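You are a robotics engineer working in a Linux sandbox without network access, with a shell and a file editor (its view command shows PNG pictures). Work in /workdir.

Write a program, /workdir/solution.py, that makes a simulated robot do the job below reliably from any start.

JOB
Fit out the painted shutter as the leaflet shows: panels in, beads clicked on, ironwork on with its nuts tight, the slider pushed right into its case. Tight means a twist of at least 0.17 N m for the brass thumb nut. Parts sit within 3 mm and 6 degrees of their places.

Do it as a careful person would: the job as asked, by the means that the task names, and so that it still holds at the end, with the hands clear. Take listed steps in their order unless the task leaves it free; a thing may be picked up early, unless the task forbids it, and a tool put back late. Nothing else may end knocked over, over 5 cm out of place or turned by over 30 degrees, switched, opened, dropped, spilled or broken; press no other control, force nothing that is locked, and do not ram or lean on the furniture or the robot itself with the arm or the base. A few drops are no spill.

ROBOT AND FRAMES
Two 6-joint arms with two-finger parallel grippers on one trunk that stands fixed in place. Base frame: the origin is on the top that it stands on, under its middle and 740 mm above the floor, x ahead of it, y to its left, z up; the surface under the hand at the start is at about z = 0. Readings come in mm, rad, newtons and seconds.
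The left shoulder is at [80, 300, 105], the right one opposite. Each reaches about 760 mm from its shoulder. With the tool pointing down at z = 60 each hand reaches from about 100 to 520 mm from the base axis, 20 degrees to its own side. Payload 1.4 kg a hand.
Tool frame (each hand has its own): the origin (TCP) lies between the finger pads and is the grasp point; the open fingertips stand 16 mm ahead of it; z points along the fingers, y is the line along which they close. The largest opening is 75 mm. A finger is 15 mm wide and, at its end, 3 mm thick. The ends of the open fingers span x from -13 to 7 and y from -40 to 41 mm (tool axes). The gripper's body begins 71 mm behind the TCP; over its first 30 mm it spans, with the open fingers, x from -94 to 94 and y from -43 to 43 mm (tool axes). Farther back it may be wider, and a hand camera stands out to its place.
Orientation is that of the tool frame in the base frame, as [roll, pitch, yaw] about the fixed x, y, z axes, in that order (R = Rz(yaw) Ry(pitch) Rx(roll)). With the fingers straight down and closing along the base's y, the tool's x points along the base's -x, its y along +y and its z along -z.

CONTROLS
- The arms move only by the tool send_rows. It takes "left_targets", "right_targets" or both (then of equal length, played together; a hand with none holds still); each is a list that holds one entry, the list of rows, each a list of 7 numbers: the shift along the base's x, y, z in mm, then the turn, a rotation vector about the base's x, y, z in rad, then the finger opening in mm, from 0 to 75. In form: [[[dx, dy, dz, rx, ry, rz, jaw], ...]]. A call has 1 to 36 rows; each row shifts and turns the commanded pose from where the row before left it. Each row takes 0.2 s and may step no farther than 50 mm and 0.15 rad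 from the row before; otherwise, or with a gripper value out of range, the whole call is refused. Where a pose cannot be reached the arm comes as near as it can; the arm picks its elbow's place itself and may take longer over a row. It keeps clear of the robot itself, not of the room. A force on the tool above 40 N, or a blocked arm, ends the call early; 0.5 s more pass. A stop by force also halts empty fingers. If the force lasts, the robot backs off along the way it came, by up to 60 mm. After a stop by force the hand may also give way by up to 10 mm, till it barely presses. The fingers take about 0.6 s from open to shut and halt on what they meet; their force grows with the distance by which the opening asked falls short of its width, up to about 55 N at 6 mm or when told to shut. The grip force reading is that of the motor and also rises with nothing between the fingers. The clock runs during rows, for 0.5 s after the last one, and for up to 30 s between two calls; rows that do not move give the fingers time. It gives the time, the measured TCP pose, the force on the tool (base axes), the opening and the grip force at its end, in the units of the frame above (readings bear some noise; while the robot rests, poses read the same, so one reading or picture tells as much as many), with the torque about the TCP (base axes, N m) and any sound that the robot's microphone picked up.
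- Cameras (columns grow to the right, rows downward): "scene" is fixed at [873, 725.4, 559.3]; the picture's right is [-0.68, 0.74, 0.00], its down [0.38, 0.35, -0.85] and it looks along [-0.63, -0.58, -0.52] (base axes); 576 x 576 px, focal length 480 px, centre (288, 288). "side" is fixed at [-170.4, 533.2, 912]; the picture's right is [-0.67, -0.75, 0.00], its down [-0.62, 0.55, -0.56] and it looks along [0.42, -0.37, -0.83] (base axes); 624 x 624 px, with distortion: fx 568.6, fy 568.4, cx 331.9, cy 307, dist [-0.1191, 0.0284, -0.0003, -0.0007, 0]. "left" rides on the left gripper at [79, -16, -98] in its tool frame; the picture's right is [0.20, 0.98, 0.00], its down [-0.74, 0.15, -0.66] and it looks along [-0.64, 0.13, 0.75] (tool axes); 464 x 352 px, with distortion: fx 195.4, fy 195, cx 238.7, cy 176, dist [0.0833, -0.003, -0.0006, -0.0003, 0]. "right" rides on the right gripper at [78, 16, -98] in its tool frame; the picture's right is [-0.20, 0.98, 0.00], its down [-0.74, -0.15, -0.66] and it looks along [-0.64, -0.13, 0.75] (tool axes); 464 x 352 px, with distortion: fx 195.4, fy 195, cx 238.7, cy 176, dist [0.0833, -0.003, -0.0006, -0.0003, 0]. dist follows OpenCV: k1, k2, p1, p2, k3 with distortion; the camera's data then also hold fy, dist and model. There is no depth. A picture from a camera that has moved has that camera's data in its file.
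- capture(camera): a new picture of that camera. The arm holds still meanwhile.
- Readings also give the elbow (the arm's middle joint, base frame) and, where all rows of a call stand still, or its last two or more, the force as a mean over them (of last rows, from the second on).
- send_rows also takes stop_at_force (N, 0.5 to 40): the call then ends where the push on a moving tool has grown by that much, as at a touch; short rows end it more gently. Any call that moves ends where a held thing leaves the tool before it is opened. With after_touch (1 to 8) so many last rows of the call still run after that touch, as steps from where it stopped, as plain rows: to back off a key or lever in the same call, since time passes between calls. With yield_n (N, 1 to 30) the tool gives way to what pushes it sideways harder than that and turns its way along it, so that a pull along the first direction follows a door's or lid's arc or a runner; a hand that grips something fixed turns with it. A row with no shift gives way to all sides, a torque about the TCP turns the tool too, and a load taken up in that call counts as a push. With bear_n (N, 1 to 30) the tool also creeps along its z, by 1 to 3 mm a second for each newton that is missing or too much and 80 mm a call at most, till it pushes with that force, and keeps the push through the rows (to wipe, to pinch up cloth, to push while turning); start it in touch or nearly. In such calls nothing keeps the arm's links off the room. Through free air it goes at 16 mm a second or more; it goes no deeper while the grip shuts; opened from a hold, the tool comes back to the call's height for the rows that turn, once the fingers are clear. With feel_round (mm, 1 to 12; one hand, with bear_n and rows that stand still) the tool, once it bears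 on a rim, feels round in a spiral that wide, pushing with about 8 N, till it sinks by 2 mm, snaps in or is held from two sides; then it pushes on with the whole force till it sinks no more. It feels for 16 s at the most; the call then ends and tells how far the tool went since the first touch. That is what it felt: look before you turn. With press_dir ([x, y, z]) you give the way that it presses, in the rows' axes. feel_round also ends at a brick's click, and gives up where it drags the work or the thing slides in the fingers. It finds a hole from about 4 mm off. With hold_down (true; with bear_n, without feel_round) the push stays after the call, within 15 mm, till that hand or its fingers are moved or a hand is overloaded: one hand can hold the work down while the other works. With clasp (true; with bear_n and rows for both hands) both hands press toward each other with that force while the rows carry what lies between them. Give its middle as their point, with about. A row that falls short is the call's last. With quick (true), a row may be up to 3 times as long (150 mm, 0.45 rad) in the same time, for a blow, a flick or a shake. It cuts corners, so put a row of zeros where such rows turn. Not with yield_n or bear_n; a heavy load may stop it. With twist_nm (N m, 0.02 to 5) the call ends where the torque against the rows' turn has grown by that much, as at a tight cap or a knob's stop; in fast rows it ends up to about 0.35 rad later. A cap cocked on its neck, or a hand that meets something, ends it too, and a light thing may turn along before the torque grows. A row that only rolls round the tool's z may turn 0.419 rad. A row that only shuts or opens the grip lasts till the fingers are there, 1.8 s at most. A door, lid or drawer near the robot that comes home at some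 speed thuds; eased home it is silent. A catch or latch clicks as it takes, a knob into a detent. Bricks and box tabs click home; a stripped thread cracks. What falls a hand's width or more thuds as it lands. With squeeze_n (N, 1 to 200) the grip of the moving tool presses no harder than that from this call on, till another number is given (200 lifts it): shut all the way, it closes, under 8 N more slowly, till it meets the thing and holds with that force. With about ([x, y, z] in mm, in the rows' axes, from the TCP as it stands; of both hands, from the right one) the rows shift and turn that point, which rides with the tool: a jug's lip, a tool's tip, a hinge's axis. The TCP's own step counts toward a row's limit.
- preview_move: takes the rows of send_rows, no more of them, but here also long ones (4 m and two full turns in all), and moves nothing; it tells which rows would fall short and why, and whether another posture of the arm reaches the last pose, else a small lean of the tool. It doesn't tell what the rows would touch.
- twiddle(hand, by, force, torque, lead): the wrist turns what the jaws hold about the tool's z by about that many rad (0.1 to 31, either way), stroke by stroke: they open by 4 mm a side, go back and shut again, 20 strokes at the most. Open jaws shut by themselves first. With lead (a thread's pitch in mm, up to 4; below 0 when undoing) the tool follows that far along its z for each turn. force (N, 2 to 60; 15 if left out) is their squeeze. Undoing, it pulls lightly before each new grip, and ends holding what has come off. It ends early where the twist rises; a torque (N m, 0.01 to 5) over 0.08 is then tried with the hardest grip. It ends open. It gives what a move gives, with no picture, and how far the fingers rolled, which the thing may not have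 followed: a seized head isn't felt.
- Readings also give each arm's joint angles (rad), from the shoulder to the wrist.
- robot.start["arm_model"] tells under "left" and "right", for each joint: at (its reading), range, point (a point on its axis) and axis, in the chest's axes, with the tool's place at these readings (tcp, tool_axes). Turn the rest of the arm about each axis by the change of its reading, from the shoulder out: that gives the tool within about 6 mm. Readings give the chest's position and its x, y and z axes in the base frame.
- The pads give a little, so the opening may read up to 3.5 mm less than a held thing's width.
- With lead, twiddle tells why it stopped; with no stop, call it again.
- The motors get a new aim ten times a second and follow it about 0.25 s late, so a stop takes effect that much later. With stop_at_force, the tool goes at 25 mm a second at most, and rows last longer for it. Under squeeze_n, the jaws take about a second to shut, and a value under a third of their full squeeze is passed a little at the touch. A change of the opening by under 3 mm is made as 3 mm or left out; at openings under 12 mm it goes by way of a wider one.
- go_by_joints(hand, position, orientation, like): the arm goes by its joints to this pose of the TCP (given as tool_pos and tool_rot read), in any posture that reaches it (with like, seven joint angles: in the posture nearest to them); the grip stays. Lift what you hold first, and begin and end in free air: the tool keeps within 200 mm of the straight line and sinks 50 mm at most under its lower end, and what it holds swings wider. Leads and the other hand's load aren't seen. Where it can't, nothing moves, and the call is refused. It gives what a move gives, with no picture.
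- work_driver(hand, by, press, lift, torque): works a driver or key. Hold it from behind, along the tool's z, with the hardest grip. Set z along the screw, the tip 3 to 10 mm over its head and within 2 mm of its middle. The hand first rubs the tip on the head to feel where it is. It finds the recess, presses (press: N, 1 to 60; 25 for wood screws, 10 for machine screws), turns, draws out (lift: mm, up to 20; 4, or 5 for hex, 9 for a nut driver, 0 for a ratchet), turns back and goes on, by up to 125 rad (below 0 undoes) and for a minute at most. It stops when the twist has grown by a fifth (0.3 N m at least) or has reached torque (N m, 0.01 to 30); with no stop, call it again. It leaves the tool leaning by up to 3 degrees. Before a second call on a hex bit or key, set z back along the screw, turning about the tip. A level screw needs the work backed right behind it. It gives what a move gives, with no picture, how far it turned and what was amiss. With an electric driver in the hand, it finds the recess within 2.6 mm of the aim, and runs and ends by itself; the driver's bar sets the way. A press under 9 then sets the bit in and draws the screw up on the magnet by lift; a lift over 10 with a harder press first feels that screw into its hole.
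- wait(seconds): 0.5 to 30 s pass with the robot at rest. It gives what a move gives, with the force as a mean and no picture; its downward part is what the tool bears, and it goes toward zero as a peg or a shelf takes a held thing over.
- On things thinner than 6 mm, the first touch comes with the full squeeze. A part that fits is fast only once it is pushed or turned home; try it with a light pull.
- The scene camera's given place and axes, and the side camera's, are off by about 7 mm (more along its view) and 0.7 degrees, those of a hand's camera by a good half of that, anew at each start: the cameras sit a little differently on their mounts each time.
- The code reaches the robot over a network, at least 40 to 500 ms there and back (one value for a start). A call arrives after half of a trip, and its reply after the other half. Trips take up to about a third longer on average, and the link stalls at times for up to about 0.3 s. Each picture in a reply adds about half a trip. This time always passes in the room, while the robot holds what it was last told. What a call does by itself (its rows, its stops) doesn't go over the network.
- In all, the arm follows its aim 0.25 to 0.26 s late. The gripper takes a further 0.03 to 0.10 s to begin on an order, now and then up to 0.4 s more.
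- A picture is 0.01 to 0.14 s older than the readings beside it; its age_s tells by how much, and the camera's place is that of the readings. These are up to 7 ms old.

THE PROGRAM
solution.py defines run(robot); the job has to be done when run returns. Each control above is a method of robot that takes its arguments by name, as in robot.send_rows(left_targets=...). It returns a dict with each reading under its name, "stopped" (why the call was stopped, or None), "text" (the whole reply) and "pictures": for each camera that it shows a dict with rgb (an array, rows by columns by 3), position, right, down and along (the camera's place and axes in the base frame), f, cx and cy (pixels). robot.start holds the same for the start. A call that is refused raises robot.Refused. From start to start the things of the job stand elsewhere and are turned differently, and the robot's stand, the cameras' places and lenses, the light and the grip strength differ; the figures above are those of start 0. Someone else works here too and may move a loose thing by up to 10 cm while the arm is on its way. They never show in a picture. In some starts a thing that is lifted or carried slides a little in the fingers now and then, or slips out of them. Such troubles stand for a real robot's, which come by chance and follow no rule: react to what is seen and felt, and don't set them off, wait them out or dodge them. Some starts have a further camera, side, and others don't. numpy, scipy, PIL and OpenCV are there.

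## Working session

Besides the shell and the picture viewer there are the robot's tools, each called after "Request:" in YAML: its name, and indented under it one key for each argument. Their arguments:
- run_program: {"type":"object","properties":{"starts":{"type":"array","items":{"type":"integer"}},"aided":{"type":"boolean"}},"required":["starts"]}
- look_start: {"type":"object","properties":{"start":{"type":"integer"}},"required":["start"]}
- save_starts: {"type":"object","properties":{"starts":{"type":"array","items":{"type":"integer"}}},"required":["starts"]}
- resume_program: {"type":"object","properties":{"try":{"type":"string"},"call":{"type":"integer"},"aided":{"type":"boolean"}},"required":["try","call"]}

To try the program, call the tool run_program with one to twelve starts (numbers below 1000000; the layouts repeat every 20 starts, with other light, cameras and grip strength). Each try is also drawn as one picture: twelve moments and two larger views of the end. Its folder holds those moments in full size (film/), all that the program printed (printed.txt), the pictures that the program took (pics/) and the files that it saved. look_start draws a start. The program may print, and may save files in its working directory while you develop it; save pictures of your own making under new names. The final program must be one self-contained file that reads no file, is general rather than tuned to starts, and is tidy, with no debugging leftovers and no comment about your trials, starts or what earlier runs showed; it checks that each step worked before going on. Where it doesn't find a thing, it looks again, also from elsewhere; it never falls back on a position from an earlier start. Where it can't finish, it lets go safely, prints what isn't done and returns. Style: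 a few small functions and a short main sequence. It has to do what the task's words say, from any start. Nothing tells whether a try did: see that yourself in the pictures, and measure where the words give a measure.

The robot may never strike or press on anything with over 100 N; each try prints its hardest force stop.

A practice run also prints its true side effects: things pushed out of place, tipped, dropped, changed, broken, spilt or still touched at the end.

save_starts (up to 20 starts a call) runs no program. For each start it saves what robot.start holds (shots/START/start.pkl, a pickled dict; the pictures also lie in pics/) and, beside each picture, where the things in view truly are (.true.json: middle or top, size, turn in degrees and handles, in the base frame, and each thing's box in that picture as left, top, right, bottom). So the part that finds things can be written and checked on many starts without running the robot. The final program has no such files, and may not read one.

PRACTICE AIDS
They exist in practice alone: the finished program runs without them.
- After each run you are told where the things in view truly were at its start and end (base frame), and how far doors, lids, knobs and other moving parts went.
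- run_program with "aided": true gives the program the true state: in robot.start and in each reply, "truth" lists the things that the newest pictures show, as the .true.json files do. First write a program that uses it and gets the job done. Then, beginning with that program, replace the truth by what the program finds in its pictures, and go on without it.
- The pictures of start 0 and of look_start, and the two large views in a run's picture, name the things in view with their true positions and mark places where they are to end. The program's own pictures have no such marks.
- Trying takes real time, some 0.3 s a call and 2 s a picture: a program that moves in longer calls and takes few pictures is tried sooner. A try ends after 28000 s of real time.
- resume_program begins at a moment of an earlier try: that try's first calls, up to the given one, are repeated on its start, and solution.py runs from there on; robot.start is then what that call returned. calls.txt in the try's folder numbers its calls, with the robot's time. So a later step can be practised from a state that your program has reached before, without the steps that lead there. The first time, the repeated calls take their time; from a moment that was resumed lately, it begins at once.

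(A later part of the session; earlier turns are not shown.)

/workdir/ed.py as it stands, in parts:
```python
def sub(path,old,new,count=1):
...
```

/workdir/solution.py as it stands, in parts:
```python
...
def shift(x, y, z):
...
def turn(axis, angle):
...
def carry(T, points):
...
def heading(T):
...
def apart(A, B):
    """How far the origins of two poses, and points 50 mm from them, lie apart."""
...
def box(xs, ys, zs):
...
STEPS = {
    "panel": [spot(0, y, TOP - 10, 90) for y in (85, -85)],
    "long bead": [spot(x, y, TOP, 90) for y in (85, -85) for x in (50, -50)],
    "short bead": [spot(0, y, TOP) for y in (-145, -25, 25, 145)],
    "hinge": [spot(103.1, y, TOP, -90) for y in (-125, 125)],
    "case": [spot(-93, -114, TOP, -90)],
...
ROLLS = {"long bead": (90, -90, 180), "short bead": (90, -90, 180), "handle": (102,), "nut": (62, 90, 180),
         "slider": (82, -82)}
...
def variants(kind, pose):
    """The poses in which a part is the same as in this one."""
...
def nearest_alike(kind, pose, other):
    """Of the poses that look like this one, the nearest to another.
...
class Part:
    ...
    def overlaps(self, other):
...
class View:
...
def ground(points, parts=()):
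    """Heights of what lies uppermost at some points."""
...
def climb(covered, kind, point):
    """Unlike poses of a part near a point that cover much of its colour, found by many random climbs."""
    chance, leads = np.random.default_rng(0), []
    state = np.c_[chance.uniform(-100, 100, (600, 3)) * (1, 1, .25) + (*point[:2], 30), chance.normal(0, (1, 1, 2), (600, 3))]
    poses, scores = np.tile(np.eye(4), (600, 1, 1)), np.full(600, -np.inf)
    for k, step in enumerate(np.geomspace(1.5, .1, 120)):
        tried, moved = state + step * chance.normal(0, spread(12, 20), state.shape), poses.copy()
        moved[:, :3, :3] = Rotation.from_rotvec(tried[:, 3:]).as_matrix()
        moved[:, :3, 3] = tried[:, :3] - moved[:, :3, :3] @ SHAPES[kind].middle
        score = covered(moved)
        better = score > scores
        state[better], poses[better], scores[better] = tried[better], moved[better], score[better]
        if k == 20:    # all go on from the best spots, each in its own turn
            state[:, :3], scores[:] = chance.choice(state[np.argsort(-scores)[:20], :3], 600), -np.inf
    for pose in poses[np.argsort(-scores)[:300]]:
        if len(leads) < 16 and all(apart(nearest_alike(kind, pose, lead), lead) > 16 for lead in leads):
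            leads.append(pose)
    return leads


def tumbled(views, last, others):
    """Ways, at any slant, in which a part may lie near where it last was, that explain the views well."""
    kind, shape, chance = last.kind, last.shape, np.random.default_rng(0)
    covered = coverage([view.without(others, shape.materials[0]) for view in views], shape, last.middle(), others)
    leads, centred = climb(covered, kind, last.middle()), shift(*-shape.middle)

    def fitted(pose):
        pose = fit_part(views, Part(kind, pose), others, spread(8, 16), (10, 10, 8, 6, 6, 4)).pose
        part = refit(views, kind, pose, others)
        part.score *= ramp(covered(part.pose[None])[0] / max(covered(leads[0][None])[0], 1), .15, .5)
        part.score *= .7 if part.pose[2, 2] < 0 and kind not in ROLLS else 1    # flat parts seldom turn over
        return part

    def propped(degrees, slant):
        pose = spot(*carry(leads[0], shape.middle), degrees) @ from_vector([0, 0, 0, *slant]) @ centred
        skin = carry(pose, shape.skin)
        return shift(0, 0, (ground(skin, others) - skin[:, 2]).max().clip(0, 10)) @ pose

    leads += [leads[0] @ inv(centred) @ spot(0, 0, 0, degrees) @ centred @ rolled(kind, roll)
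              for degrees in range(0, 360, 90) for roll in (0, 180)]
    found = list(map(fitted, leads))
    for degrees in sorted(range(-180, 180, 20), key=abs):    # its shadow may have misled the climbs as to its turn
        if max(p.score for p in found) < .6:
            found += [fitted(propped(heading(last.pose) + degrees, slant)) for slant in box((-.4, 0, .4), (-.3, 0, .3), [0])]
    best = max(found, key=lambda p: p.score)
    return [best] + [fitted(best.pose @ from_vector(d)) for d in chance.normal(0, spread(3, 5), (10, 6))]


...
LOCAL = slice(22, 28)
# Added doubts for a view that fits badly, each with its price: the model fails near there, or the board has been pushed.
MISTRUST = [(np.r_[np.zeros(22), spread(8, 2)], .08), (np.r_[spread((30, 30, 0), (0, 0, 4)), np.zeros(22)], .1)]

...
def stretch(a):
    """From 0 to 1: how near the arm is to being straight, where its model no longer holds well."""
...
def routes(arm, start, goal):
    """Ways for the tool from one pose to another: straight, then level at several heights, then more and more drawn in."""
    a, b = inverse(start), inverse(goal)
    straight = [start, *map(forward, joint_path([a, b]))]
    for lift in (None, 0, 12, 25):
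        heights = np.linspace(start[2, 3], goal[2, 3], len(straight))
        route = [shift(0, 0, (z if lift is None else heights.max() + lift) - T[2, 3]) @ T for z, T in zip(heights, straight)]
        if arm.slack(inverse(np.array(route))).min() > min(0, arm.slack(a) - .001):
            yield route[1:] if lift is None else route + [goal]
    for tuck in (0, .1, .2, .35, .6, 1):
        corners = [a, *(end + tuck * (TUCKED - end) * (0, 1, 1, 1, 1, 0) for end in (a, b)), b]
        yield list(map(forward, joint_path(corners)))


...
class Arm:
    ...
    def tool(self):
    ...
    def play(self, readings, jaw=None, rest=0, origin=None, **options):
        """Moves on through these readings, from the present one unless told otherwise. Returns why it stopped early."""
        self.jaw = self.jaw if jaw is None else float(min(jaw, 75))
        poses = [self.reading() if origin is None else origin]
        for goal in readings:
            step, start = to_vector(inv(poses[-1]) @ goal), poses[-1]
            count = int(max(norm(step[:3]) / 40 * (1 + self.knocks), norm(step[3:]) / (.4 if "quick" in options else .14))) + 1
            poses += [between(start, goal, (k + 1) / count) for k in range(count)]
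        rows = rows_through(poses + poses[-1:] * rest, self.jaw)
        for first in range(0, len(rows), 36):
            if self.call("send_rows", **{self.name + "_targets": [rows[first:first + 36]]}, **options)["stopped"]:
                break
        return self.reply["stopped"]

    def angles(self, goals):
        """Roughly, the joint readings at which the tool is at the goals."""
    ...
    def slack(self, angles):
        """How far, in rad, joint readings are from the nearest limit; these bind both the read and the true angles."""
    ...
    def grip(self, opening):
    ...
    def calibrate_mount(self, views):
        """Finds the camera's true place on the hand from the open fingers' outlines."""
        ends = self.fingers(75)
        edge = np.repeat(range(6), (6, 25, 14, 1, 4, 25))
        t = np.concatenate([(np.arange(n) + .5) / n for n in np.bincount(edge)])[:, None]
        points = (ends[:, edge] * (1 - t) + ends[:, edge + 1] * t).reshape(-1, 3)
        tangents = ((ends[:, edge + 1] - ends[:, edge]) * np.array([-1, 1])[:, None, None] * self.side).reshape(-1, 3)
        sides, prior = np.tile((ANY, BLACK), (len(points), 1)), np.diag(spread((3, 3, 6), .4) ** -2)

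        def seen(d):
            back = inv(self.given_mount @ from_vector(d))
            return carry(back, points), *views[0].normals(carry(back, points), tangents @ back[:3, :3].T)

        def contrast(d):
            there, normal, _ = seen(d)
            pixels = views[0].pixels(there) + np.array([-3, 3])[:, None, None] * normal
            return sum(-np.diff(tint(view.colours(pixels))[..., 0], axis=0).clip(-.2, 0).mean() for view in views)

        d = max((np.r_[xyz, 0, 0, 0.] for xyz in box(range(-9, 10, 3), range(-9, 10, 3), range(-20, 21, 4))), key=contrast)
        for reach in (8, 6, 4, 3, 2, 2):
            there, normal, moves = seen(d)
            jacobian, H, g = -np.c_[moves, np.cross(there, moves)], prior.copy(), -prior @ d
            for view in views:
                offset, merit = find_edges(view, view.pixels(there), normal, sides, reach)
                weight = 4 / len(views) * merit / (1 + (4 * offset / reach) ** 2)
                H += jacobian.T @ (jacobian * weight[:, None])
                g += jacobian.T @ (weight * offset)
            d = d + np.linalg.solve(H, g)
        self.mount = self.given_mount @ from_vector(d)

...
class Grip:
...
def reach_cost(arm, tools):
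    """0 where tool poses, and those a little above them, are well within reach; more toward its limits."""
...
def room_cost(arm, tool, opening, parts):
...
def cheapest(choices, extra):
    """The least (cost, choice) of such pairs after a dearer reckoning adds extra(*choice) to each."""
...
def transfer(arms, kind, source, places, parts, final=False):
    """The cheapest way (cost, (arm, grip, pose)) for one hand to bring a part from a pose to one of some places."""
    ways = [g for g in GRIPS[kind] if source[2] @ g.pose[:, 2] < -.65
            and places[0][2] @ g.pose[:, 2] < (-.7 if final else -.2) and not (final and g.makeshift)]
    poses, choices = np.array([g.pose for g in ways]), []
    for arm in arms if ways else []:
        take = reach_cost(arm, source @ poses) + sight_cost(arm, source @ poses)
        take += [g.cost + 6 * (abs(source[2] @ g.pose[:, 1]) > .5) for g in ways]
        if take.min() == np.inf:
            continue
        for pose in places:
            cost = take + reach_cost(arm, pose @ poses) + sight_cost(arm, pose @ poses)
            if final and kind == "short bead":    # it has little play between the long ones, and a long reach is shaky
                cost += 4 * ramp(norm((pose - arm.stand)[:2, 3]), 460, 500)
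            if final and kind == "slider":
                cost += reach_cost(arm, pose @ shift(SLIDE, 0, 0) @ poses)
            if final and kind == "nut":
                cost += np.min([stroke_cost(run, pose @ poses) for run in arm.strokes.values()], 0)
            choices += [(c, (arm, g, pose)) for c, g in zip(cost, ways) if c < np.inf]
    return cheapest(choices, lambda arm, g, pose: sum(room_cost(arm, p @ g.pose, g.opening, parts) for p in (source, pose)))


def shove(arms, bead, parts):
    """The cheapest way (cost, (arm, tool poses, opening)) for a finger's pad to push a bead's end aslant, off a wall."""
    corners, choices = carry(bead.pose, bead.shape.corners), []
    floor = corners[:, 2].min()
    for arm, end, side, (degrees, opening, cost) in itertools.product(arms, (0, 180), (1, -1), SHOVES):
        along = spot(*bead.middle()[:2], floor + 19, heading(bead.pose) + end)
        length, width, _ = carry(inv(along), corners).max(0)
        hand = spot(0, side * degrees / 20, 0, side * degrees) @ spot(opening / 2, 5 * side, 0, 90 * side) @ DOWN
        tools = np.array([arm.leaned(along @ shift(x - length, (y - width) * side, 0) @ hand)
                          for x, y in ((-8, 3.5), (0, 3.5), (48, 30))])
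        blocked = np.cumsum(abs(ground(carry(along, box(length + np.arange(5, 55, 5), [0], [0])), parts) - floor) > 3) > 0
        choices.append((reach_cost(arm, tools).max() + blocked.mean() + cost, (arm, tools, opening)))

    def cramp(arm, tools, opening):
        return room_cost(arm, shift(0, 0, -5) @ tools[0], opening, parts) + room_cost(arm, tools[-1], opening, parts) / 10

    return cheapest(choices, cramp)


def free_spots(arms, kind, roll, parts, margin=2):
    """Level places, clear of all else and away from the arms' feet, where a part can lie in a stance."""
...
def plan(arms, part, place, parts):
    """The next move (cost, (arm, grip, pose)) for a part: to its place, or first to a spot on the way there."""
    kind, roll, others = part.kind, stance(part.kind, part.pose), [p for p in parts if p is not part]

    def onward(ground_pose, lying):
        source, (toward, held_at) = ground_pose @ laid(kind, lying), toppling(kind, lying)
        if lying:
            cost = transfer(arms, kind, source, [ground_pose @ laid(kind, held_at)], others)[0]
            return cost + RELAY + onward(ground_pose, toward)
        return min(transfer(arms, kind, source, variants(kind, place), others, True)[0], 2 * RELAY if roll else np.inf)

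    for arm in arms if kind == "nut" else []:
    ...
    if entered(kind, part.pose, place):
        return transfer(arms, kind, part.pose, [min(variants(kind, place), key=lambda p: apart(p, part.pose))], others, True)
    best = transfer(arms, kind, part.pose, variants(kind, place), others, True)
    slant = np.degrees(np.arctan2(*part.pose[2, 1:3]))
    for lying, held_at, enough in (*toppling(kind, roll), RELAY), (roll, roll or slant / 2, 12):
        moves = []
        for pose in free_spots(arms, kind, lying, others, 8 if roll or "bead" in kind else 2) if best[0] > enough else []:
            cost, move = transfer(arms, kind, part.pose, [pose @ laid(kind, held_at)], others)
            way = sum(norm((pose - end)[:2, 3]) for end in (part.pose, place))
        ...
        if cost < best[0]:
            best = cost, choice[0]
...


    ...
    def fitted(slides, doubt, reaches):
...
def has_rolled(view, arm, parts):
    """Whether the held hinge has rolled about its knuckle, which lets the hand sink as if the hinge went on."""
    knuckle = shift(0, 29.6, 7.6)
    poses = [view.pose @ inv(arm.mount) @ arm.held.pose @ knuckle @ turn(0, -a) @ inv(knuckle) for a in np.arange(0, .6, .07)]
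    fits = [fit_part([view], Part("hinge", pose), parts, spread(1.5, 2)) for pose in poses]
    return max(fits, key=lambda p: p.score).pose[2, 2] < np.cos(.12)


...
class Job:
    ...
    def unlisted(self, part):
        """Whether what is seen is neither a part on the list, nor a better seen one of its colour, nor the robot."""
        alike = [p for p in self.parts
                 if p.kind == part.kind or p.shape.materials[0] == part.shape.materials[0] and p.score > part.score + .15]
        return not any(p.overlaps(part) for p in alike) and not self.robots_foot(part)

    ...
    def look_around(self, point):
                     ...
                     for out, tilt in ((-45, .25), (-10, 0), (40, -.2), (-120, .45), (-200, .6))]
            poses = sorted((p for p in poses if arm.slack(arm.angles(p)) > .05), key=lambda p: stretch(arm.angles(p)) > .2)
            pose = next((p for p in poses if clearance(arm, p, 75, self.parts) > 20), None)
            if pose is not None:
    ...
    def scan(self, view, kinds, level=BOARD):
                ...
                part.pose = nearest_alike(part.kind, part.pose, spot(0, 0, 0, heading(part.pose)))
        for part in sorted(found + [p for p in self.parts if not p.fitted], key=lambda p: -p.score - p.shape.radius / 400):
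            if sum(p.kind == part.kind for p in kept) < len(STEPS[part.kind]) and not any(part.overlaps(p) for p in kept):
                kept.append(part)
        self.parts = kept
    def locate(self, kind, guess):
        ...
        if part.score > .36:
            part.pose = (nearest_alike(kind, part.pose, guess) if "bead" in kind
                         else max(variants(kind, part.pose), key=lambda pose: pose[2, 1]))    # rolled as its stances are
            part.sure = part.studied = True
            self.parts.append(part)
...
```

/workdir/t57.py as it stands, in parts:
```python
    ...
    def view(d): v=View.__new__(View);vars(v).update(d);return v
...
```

```bash
cd /workdir && sed -n 1480,1800p solution.py
```

```text
                view = self.look(arm)
                for level in LEVELS:
                    self.scan(view, [kind], level)
                if self.loose(kind):
                    return

    def survey(self):
        """Finds the shutter, calibrates each arm on it and lists the loose parts."""
        pictures = self.robot.start["pictures"]
        overviews = [View(pictures[camera]) for camera in ("scene", "side") if camera in pictures]
        shutter = shutter_match(overviews, (350, 0), 600, range(-12, 13, 3))
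        for arm in self.arms:
            arm.stand = inv(shutter) @ arm.foot
        for arm in self.arms:
            for roll in (0, 20, -20):
                views = []
                for pose in list(self.stations(arm, roll)):
                    self.travel(arm, pose, 75)
                    views.append(arm.capture())
                if arm.calibrate(views, (2, 3, 1, 4, 5, 0, 6)):
                    break
            else:
                raise Trouble(f"the {arm.name} camera cannot make out the shutter")
            for view in views:
                self.scan(view, STEPS)

    # ------------------------------------------------------------ handling

    def confirm(self, arm, part, grip, thorough):
        """Looks at a loose part from near, and makes sure that it still lies about as expected."""
        view, others, doubtful = self.look(arm), self.others(part), thorough and not part.studied
        seen, rivals = refit([view], part.kind, part.pose, others), []
        if doubtful or thorough and seen.score < .4:
            rivals = [examine([view], part.kind, seen.pose, others)]
            rivals += detect(view, part.kind, part.pose[:3, 3], 140, self.fitted())
        for rival in rivals:
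            rival.pose = nearest_alike(part.kind, rival.pose, part.pose)
            off = to_vector(inv(part.pose) @ rival.pose)
            if rival.score > max(.55, seen.score + .2) and norm(off[:3]) < 23 and norm(off[3:]) < .2:
                seen = rival
        other_way = max([p.score for p in rivals if doubtful and p.overlaps(seen) and apart(p.pose, seen.pose) > 8],
                        default=0)
        if seen.score < max(other_way, .4 if doubtful else .28) or apart(seen.pose, part.pose) > (25 if thorough else 12):
            arm.give_up(part.pose @ grip.pose, "it lies otherwise than it seemed")
        part.pose = seen.pose

    def pick(self, arm, part, grip):
        """Looks at a part twice on the way down and grips it, anew if the hand is drawn aside by that."""
        self.travel(arm, shift(0, 0, 45) @ part.pose @ grip.pose @ shift(0, 0, -10), 75)
        part.sure = False
        self.confirm(arm, part, grip, True)
        part.studied = False
        arm.move(arm.leaned(shift(0, 0, 12) @ part.pose @ grip.pose @ shift(0, 0, -10)), jaw=grip.opening, rest=1,
                 stop_at_force=20)
        self.confirm(arm, part, grip, False)
        goal = part.pose @ grip.pose
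        arm.settle(goal @ shift(*17 * unit(goal[2, :3] * (1, 0, 1))), 1.2, 3, stop_at_force=20)
        for last in (grip.makeshift, True):
            arm.settle(goal, 1.2, 5, stop_at_force=20)
            before = arm.tool()
            if apart(before, goal) > 6:
                arm.give_up(goal, "the hand does not get to it")
            held = abs(arm.grip(0) - grip.width + .5) < 3.2
            if held and (last or norm((inv(before) @ arm.tool())[[0, 2], 3]) < 1.1):
                break
            arm.grip(grip.opening)
            if not held:
                arm.give_up(goal, "the grip failed")
        self.parts.remove(part)
        part.pose = arm.taken = from_vector(to_vector(inv(arm.tool()) @ goal) * (1, 0, 1, 0, 1, 0)) @ inv(grip.pose)
        arm.held, arm.grasp = part, grip

    def dislodge(self, arm, bead, grip):
        """Shoves a bead off what it lies against, where that cramps the grip. Tells whether it did."""
        cramp = room_cost(arm, bead.pose @ grip.pose, grip.opening, self.others(bead))
        if cramp <= CRAMPED or abs(bead.pose[2, 0]) > .08:
            return False
        cost, way = shove(self.arms, bead, self.others(bead))
        if cost >= cramp:
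            return False
        arm, tools, opening = way
        self.travel(arm, shift(0, 0, 45) @ tools[0], 75)
        self.look(arm)
        arm.grip(opening)
        arm.shunned.append(tools[0])
        bead.sure = False
        arm.settle(shift(0, 0, 16) @ tools[0], 1.2, 3, stop_at_force=15)
        arm.settle(tools[0], 1.2, 3, stop_at_force=15)
        if apart(arm.tool(), tools[0]) < 6:
            arm.play([arm.aim(tool) for tool in tools[1:]], stop_at_force=10)
        self.rise(arm, 40)
        arm.grip(75)
        return True

    def release(self, arm):
        """Opens the fingers and draws them clear."""
        part, arm.held = arm.held, None
        part.pose = arm.tool() @ part.pose
        self.parts.append(part)
        sideways = arm.tool()[2, 2] > -.4
        arm.grip(arm.grasp.opening + 12 * sideways)
        arm.settle(arm.leaned(arm.tool() @ shift(0, 0, -45 if sideways else -20)), 4, 2)
        self.rise(arm, 30)
        arm.grip(75)
        return part

    def set_down(self, arm, pose, within=9):
        """Lifts the held part, carries it to a free spot and lets it go there."""
        self.rise(arm, 30)
        self.travel(arm, shift(0, 0, 25) @ pose @ inv(arm.held.pose))
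        self.look(arm)
        goal = pose @ inv(arm.held.pose)
        arm.settle(shift(0, 0, 7) @ goal, 2, 3)
        arm.move(shift(0, 0, -3) @ goal, stop_at_force=10)
        if apart(arm.tool(), goal) > within:
            arm.give_up(goal, "it cannot be set down there")
        part = self.release(arm)
        part.sure = pose[2, 2] > .999 and part.score > .4
        floor = carry(pose, part.shape.corners)[:, 2].min() - part.shape.corners[:, 2].min()
        lying = laid(part.kind, stance(part.kind, pose))
        part.pose = spot(*part.middle()[:2], floor, heading(part.pose)) @ shift(*-part.shape.middle[:2], 0) @ lying

    def insert(self, arm, place, peck):
        """Lines the held part up with its place and pushes it in, feeling for the way where it catches."""
        kind = arm.held.kind
        out, first, last = ENTRIES[kind]

        def tool_at(distance):
            return shift(*distance * out) @ place @ inv(arm.held.pose) @ spot(*peck[:2], 0, peck[2])

        def left():
            return 0 if "bead" in kind and self.clicked() else way_to_go(kind, arm.tool() @ arm.held.pose, place) - last

        if not entered(kind, arm.tool() @ arm.held.pose, place):
            for distance, within in ((first + 12, 2), (first + 5, .8), (first + 2, .7)):
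                self.look(arm)
                slid = norm(to_vector(arm.held.pose @ arm.grasp.pose)[3:]) > .12
                if arm.held.score < .25 or slid and kind == "slider":
                    arm.give_up(tool_at(0), "it has turned in the fingers")
                arm.settle(arm.leaned(tool_at(distance)), within, 4)
            self.sounds.clear()
            arm.move(tool_at(first - 2), stop_at_force=12)
        elif left() < 2.9:
            return True
        for feel in (0,) if kind == "handle" else (0, 3):
            if feel:
                arm.press(-out, 12, feel_round=feel)
                if -5 < left() < 3:
                    return True
            arm.move(tool_at(last - 3), stop_at_force=14)
            arm.press(-out, 10)
            if -5 < left() < 3:
                return True
        return False

    def drive_home(self, arm):
        """Clicks a bead on or pushes the slider to its stop, and then eases the push."""
        kind = arm.held.kind
        for newtons in [18] if kind == "slider" else (18, 26, 30) if "bead" in kind else []:
            if kind == "slider" or not self.clicked():
                arm.press(-ENTRIES[kind][0], newtons)
        arm.press(-ENTRIES[kind][0], 1)
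        if kind == "hinge" and has_rolled(self.look(arm), arm, self.parts):
            arm.give_up(arm.tool(), "it has missed its stud and rolled in the fingers")
        return "bead" not in kind or self.clicked()

    def tighten(self, arm):
        """Runs the nut down, stroke by stroke, till it withstands a measured twist."""
        run = [arm.aim(tool) for tool in arm.strokes[arm.grasp.tilt]]

        def nearest():
            return int(np.argmin([apart(arm.reading(), reading) for reading in run]))

        def astray():
            miss = to_vector(inv(run[nearest()]) @ arm.reading())
            return norm(miss[:3]) > 8 or norm(miss[3:5]) > .09

        nut, arm.held, tight = arm.held, None, False
        for k in range(750 // len(run)):
            ahead = [arm.reading()] + run[nearest():-1:3] + run[-1:]
            stopped = arm.play(ahead, 0, squeeze_n=45, twist_nm=.2 if k else .5, quick=True)
            if arm.read("gripper_width") < 18 or astray():
                break
            down, origin = stopped or twist(arm) > .15, arm.reading() if stopped else ahead[-1]
            if arm.play([origin] + run[nearest():0:-3] + run[:1], 36, origin=origin, quick=True) or astray():
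                break
            if down:
                arm.settle(arm.true(run[0]), 1, 3)
                tight = twist_withstood(arm)
            if tight:
                break
        arm.play([], 36, rest=1, squeeze_n=200)
        arm.held = nut
        return tight

    def sits(self, part, place, views):
        part.pose = place
        fit_part(views, part, self.others(part), spread((1.2, 1.2, .4), (.4, .4, 1.2)))
        least = .3 if part.kind == "slider" else .35 + .13 / len(views)    # of the slider, only the knob shows
        return part.score * inside_score(views, part) > least and apart(part.pose, place) < 3

    def put(self, arm, place):
        """Puts the held part in its place, makes it fast there and checks how it sits."""
        kind = arm.held.kind
        out, first, _ = ENTRIES[kind]
        if not entered(kind, arm.tool() @ arm.held.pose, place):
            self.rise(arm, 30)
            self.travel(arm, shift(*(first + 20) * out + 20 * (UP - out * out[2])) @ place @ inv(arm.held.pose))
        tries = 1 if kind == "slider" else len(PECKS)    # a slider that catches swings round in the fingers
        for peck in PECKS[:4] if "bead" in kind else itertools.islice(self.pecks, tries):
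            if self.insert(arm, place, peck) and self.drive_home(arm):
                fast = kind != "nut" or self.tighten(arm)
                part = self.release(arm)
                part.fitted = fast and (self.sits(part, place, [self.look(arm)])
                                        or self.sits(part, place, self.look_around(place[:3, 3])))
                if not part.fitted:
                    raise Trouble("it does not sit fast in its place")
                return
            arm.settle(shift(*(first + 8) * out) @ place @ inv(arm.held.pose), 3, 2)
        goal = place @ inv(arm.held.pose)
        if "bead" in kind:    # then its groove is taken to face up
            arm.held.pose = arm.taken = arm.taken @ rolled(kind, 180)
        arm.give_up(goal, "it does not go in")

    def free_hand(self):
        """After a mishap: sets down what the hand still holds, or finds what it has lost."""
        arm = self.working
        if arm.held and "bead" in arm.held.kind and self.clicked():
            self.release(arm)
        elif arm.held:
            kind, back = arm.held.kind, inv(arm.held.pose)
            roll = stance(kind, DOWN @ arm.held.pose)
            poses = [s @ laid(kind, roll) for s in free_spots(self.arms, kind, roll, self.parts)]
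            spots = [(norm((p @ back - arm.tool())[:2, 3]) / 100 + float(reach_cost(arm, p @ back)), (p,)) for p in poses]
            _, choice = cheapest(spots, lambda pose: room_cost(arm, pose @ back, arm.grasp.opening, self.parts))
            if choice and arm.knocks < 4:
                self.set_down(arm, *choice, 30)
            else:
                arm.move(shift(0, 0, -150) @ arm.tool(), stop_at_force=10)
                self.release(arm)
        else:
            self.rise(arm, 30)
        if arm.lost:
            self.locate(*arm.lost)
            arm.lost = None

    def next_part(self, kind, place):
        """The loose part of this kind that is nearest to a place, once it is known how it lies."""
        for _ in range(6):
            if not self.loose(kind):
                self.search(kind)
            part = min(self.loose(kind), key=lambda p: norm((p.pose - place)[:2, 3]), default=None)
            if part is None:
                break
            if part.sure:
                return part
            self.parts.remove(part)
            self.locate(kind, part.pose)

    def next_move(self, part, place):
        """Plans a part's next move; where that is the other arm's, once more after making room for it."""
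        _, move = plan(self.arms, part, place, self.parts)
        if move and not move[0].other.parked:
            self.park(move[0].other)
            _, move = plan(self.arms, part, place, self.parts)
        if move is None:
            part.sure = False
            raise Trouble("it is out of reach")
        return move

    def fit(self, kind, place):
        """Brings a part of this kind to its place, by way of other spots where one grip won't do."""
        mishap, self.pecks = None, itertools.cycle(PECKS)
        self.arms[0].knocks = self.arms[1].knocks = 0
        self.sounds.clear()
        for _ in range(32):
            try:
                if mishap:
                    self.free_hand()
                mishap, part = None, self.next_part(kind, place)
                if part is None:
                    break
                arm, grip, pose = self.next_move(part, place)
                if "bead" in kind and not entered(kind, part.pose, place) and self.dislodge(arm, part, grip):
                    continue
                self.pick(arm, part, grip)
                if norm((pose - place)[:3, 3]) < 1:
                    return self.put(arm, pose)
                self.set_down(arm, pose)
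            except Trouble as trouble:
                mishap = trouble
            if self.working.knocks > 7:
                raise Trouble("the hand keeps running into something")
        raise Trouble(mishap or "it was not found")

    def withdraw(self):
        """Sets down whatever is still held and takes the hand out of the way."""
        for _ in range(3):
            try:
                self.working.lost = None
                self.free_hand()
                return self.park(self.working)
            except Trouble as trouble:
                print(f"The {self.working.name} hand is not clear yet: {trouble}.")


def run(robot):
    job, steps = Job(robot), [(kind, place) for kind, places in STEPS.items() for place in places]
    try:
        job.survey()
        while steps:
            job.fit(*steps[0])
            steps.pop(0)
        print("The shutter is fitted out.")
    except Trouble as trouble:
        print(f"Stopped before a {steps[0][0]} was fitted: {trouble}.")
        print("Not done:", ", ".join(kind for kind, _ in steps))
    finally:
        job.withdraw()
```

```bash
cd /workdir && cat ed.py && cat > tmp/p.py <<'EOF'
from ed import *
sub(B,"""    state = np.c_[chance.uniform(-100, 100, (600, 3)) * (1, 1, .25) + (*point[:2], 30), chance.normal(0, (1, 1, 2), (600, 3))]
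""","""    state = np.c_[chance.uniform(-100, 100, (600, 3)) * (1, 1, .25) + (*point[:2], 30),
                  chance.normal(0, (1, 1, 2), (600, 3))]
""")
sub(B,"""            found += [fitted(propped(heading(last.pose) + degrees, slant)) for slant in box((-.4, 0, .4), (-.3, 0, .3), [0])]
""","""            found += [fitted(propped(heading(last.pose) + degrees, slant))
                      for slant in box((-.4, 0, .4), (-.3, 0, .3), [0])]
""")
sub(B,"""        part.score *= .7 if part.pose[2, 2] < 0 and kind not in ROLLS else 1    # flat parts seldom turn over
""","""        part.score *= kind in ROLLS or part.pose[2, 2] > 0    # flat parts do not turn over
""")
sub(C,"""# Added doubts for a view that fits badly, each with its price: the model fails near there, or the board has been pushed.
""","""# Added doubts for a view that fits badly, each with its price: the model fails near there, or the board has moved.
""")
sub(C,'''    """Ways for the tool from one pose to another: straight, then level at several heights, then more and more drawn in."""
''','''    """Ways for the tool between two poses: straight, then level at several heights, then more and more drawn in."""
''')
sub(C,"""        heights = np.linspace(start[2, 3], goal[2, 3], len(straight))
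        route = [shift(0, 0, (z if lift is None else heights.max() + lift) - T[2, 3]) @ T for z, T in zip(heights, straight)]
""","""        heights = np.linspace(start[2, 3], goal[2, 3], len(straight))
        route = [shift(0, 0, (z if lift is None else heights.max() + lift) - T[2, 3]) @ T
                 for z, T in zip(heights, straight)]
""")
sub(C,"""            count = int(max(norm(step[:3]) / 40 * (1 + self.knocks), norm(step[3:]) / (.4 if "quick" in options else .14))) + 1
""","""            count = 1 + int(max(norm(step[:3]) / 40 * (1 + self.knocks),
                                norm(step[3:]) / (.4 if "quick" in options else .14)))
""")
sub(C,"""        d = max((np.r_[xyz, 0, 0, 0.] for xyz in box(range(-9, 10, 3), range(-9, 10, 3), range(-20, 21, 4))), key=contrast)
""","""        grid = box(range(-9, 10, 3), range(-9, 10, 3), range(-20, 21, 4))
        d = max((np.r_[xyz, 0, 0, 0.] for xyz in grid), key=contrast)
""")
sub(D,"""    return cheapest(choices, lambda arm, g, pose: sum(room_cost(arm, p @ g.pose, g.opening, parts) for p in (source, pose)))
""","""
    def cramp(arm, grip, pose):
        return sum(room_cost(arm, end @ grip.pose, grip.opening, parts) for end in (source, pose))

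    return cheapest(choices, cramp)
""")
sub(D,'''    """The cheapest way (cost, (arm, tool poses, opening)) for a finger's pad to push a bead's end aslant, off a wall."""
''','''    """The cheapest way (cost, (arm, tool poses, opening)) for a pad to push a bead's end aslant, off a wall."""
''')
sub(D,"""        blocked = np.cumsum(abs(ground(carry(along, box(length + np.arange(5, 55, 5), [0], [0])), parts) - floor) > 3) > 0
""","""        ahead = carry(along, box(length + np.arange(5, 55, 5), [0], [0]))
        blocked = np.cumsum(abs(ground(ahead, parts) - floor) > 3) > 0
""")
sub(D,"""        return transfer(arms, kind, part.pose, [min(variants(kind, place), key=lambda p: apart(p, part.pose))], others, True)
""","""        nearest = min(variants(kind, place), key=lambda p: apart(p, part.pose))
        return transfer(arms, kind, part.pose, [nearest], others, True)
""")
sub(D,"""        moves = []
        for pose in free_spots(arms, kind, lying, others, 8 if roll or "bead" in kind else 2) if best[0] > enough else []:
""","""        moves, margin = [], 8 if roll or "bead" in kind else 2
        for pose in free_spots(arms, kind, lying, others, margin) if best[0] > enough else []:
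""")
sub(J,"""    knuckle = shift(0, 29.6, 7.6)
    poses = [view.pose @ inv(arm.mount) @ arm.held.pose @ knuckle @ turn(0, -a) @ inv(knuckle) for a in np.arange(0, .6, .07)]
""","""    hinge, knuckle = view.pose @ inv(arm.mount) @ arm.held.pose, shift(0, 29.6, 7.6)
    poses = [hinge @ knuckle @ turn(0, -a) @ inv(knuckle) for a in np.arange(0, .6, .07)]
""")
sub(J,"""        alike = [p for p in self.parts
                 if p.kind == part.kind or p.shape.materials[0] == part.shape.materials[0] and p.score > part.score + .15]
""","""        alike = [p for p in self.parts if p.kind == part.kind
                 or p.shape.materials[0] == part.shape.materials[0] and p.score > part.score + .15]
""")
sub(J,"""            poses = sorted((p for p in poses if arm.slack(arm.angles(p)) > .05), key=lambda p: stretch(arm.angles(p)) > .2)
""","""            poses = [p for p in poses if arm.slack(arm.angles(p)) > .05]
            poses.sort(key=lambda p: stretch(arm.angles(p)) > .2)
""")
sub(J,"""        for part in sorted(found + [p for p in self.parts if not p.fitted], key=lambda p: -p.score - p.shape.radius / 400):
            if sum(p.kind == part.kind for p in kept) < len(STEPS[part.kind]) and not any(part.overlaps(p) for p in kept):
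""","""        found += [p for p in self.parts if not p.fitted]
        for part in sorted(found, key=lambda p: -p.score - p.shape.radius / 400):
            if sum(p.kind == part.kind for p in kept) < len(STEPS[part.kind]) and not any(map(part.overlaps, kept)):
""")
sub(J,"""            spots = [(norm((p @ back - arm.tool())[:2, 3]) / 100 + float(reach_cost(arm, p @ back)), (p,)) for p in poses]
""","""            spots = [(norm((p @ back - arm.tool())[:2, 3]) / 100 + float(reach_cost(arm, p @ back)), (p,))
                     for p in poses]
""")
EOF
PYTHONPATH=. python tmp/p.py && python fin.py && awk 'length>120{print FNR": "$0}' solution.py; python -m pyflakes solution.py 2>/dev/null; cat mock.py | head -40
```

```text
def sub(path,old,new,count=1):
    s=open(path).read();assert s.count(old)>=1,(path,old);open(path,'w').write(s.replace(old,new,count))
A,B,C,D,J=['/workdir/src/'+n for n in('a_model.py','b_vision.py','c_arm.py','d_plan.py','e_job.py')]
1813 lines, longest 122
1233:         return room_cost(arm, shift(0, 0, -5) @ tools[0], opening, parts) + room_cost(arm, tools[-1], opening, parts) / 10
1484:                          else max(variants(kind, part.pose), key=lambda pose: pose[2, 1]))    # rolled as its stances are
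1535:         if seen.score < max(other_way, .4 if doubtful else .28) or apart(seen.pose, part.pose) > (25 if thorough else 12):
"""dev only: kinematic stand-in for logic tests.  python mock.py START [slip_every]"""
import sys,pickle,copy,os,numpy as np,cv2
sys.path.insert(0,'/workdir')
import solution as S
from solution import *
from t6 import true_parts
from off import frame_truth
RGB=np.array([np.exp(c[0]/.45-(c[1]+c[2])/3)*np.exp([c[1],0,c[2]])-8 for c in COLOURS]);RGB[BENCH]=(110,95,78);RGB[STEEL]=(190,190,195);RGB[BLACK]=(40,40,40)
class Mock:
    class Refused(Exception):pass
    def __init__(s,st,slip=0):
        s.start=pickle.load(open(f'/workdir/shots/{st}/start.pkl','rb'));s.state={k:v for k,v in s.start.items() if k!='pictures'}
        s.W=shift(*frame_truth(st),0);s.arms={n:Arm(s,n,set()) for n in('left','right')};s.T={n:a.foot@a.reading() for n,a in s.arms.items()}
        s.parts=[Part(k,spot(x,y,ground(np.array([[x,y,0.]]))[0],yaw+(90 if k=='short bead' else 0))) for k,x,y,yaw in true_parts(st)]
        s.parts+=[Part('nut',spot(x,-418,9)) for x in(-25,31,87,143)]
        for p in s.parts:
            if st in(2,19) and p.kind=='short bead' and p.pose[0,3]<-150:p.pose=resting(p.shape,spot(-170,140,0,90)@rolled(p.kind,90),[])[0]
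        s.held={n:None for n in s.arms};s.w={n:75. for n in s.arms};s.t=0;s.slip=slip;s.picks=0;s.turned=0;s.rng=np.random.default_rng(st);s.doom=None
    def reply(s,**k):
        for n,T in s.T.items():
            s.state.update({n+'_tool_pos':T[:3,3].tolist(),n+'_tool_rot':Rotation.from_matrix(T[:3,:3]).as_euler('xyz').tolist(),n+'_gripper_width':s.w[n]})
        return {**s.state,'stopped':None,'text':'','time_s':s.t,**k}
    def drop(s,n,tumble=False):
        p=s.held[n][0];s.held[n]=None
        if min(norm((p.pose-q)[:3,3]) for q in STEPS[p.kind])<7 and p.pose[2,2]>.9:
            p.pose=min((v for q in STEPS[p.kind] for v in variants(p.kind,q)),key=lambda v:apart(v,p.pose));return
        roll=stance(p.kind,p.pose) if not tumble else s.rng.choice((0,*ROLLS.get(p.kind,())))
        print('   mock drop',p.kind,roll,p.middle()) if tumble or roll else 0
        p.pose=resting(p.shape,spot(*p.middle()[:2],0,heading(p.pose)+tumble*s.rng.uniform(-40,40))@laid(p.kind,roll),[q for q in s.parts if q is not p])[-1]
    def send_rows(s,**k):
        n='left' if 'left_targets' in k else 'right';rows=k[n+'_targets'][0];out={};assert 1<=len(rows)<=36
        for r in rows:
            q=3 if k.get('quick') else 1
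            if norm(r[:3])>50*q or norm(r[3:6])>.15*q:raise s.Refused('row too long')
            T=s.T[n].copy();T[:3,3]+=r[:3];T[:3,:3]=cv2.Rodrigues(np.array(r[3:6]))[0]@T[:3,:3];s.T[n]=T;s.t+=.2;tool=inv(s.W)@T
            if s.held[n]:
                p=s.held[n][0];q=min(STEPS[p.kind],key=lambda q:norm((q-p.pose)[:3,3]));d=(tool@s.held[n][1]-q)[:3,3];out_,_,last=ENTRIES[p.kind];last=last*(s.turned<1)
                if norm(d)<16 and d@out_<last:T[:3,3]+=out_*(last-d@out_);tool=inv(s.W)@T
            if s.arms[n].slack(inverse(inv(s.arms[n].foot)@T))<-.01:print('   unreachable row',inverse(inv(s.arms[n].foot)@T).round(2))
            if r[6]==0 and not s.held[n]:
```

```bash
cd /workdir && cat > tmp/p.py <<'EOF'
from ed import *
sub(D,"""        return room_cost(arm, shift(0, 0, -5) @ tools[0], opening, parts) + room_cost(arm, tools[-1], opening, parts) / 10
""","""        return (room_cost(arm, shift(0, 0, -5) @ tools[0], opening, parts)
                + room_cost(arm, tools[-1], opening, parts) / 10)
""")
sub(J,"""            part.pose = (nearest_alike(kind, part.pose, guess) if "bead" in kind
                         else max(variants(kind, part.pose), key=lambda pose: pose[2, 1]))    # rolled as its stances are
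""","""            like_stances = max(variants(kind, part.pose), key=lambda pose: pose[2, 1])
            part.pose = nearest_alike(kind, part.pose, guess) if "bead" in kind else like_stances
""")
sub(J,"""        if seen.score < max(other_way, .4 if doubtful else .28) or apart(seen.pose, part.pose) > (25 if thorough else 12):
""","""        moved = apart(seen.pose, part.pose) > (25 if thorough else 12)
        if moved or seen.score < max(other_way, .4 if doubtful else .28):
""")
EOF
PYTHONPATH=. python tmp/p.py && python fin.py && awk 'length>120{print FNR": "$0}' solution.py; (timeout 500 python -u mock.py 4 2>&1 | tail -8) & (timeout 500 python -u mock.py 17 7 2>&1 | tail -12) & wait
```

```text
1815 lines, longest 120
The shutter is fitted out.
left over: [] time 658.0000000000126 previews 283
   mock drop long bead 0 [ 112.8 -277.9   80.4]
   mock drop short bead 90 [ -0.  145.   62.1]
   mock drop hinge 0 [ -0.1 280.1  23.8]
   mock drop nut 0 [ 141.2 -329.    57.5]
   mock drop slider 82 [ 157.7 -322.2   57.8]
The shutter is fitted out.
left over: [] time 763.6000000000366 previews 1098
```

```bash
cd /workdir && rm -rf tmp/src_run38 && cp -r src tmp/src_run38 && cp solution.py tmp/solution_run38.py && md5sum solution.py
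```

```text
00166b129255716c80864df78c3c2350  solution.py
```

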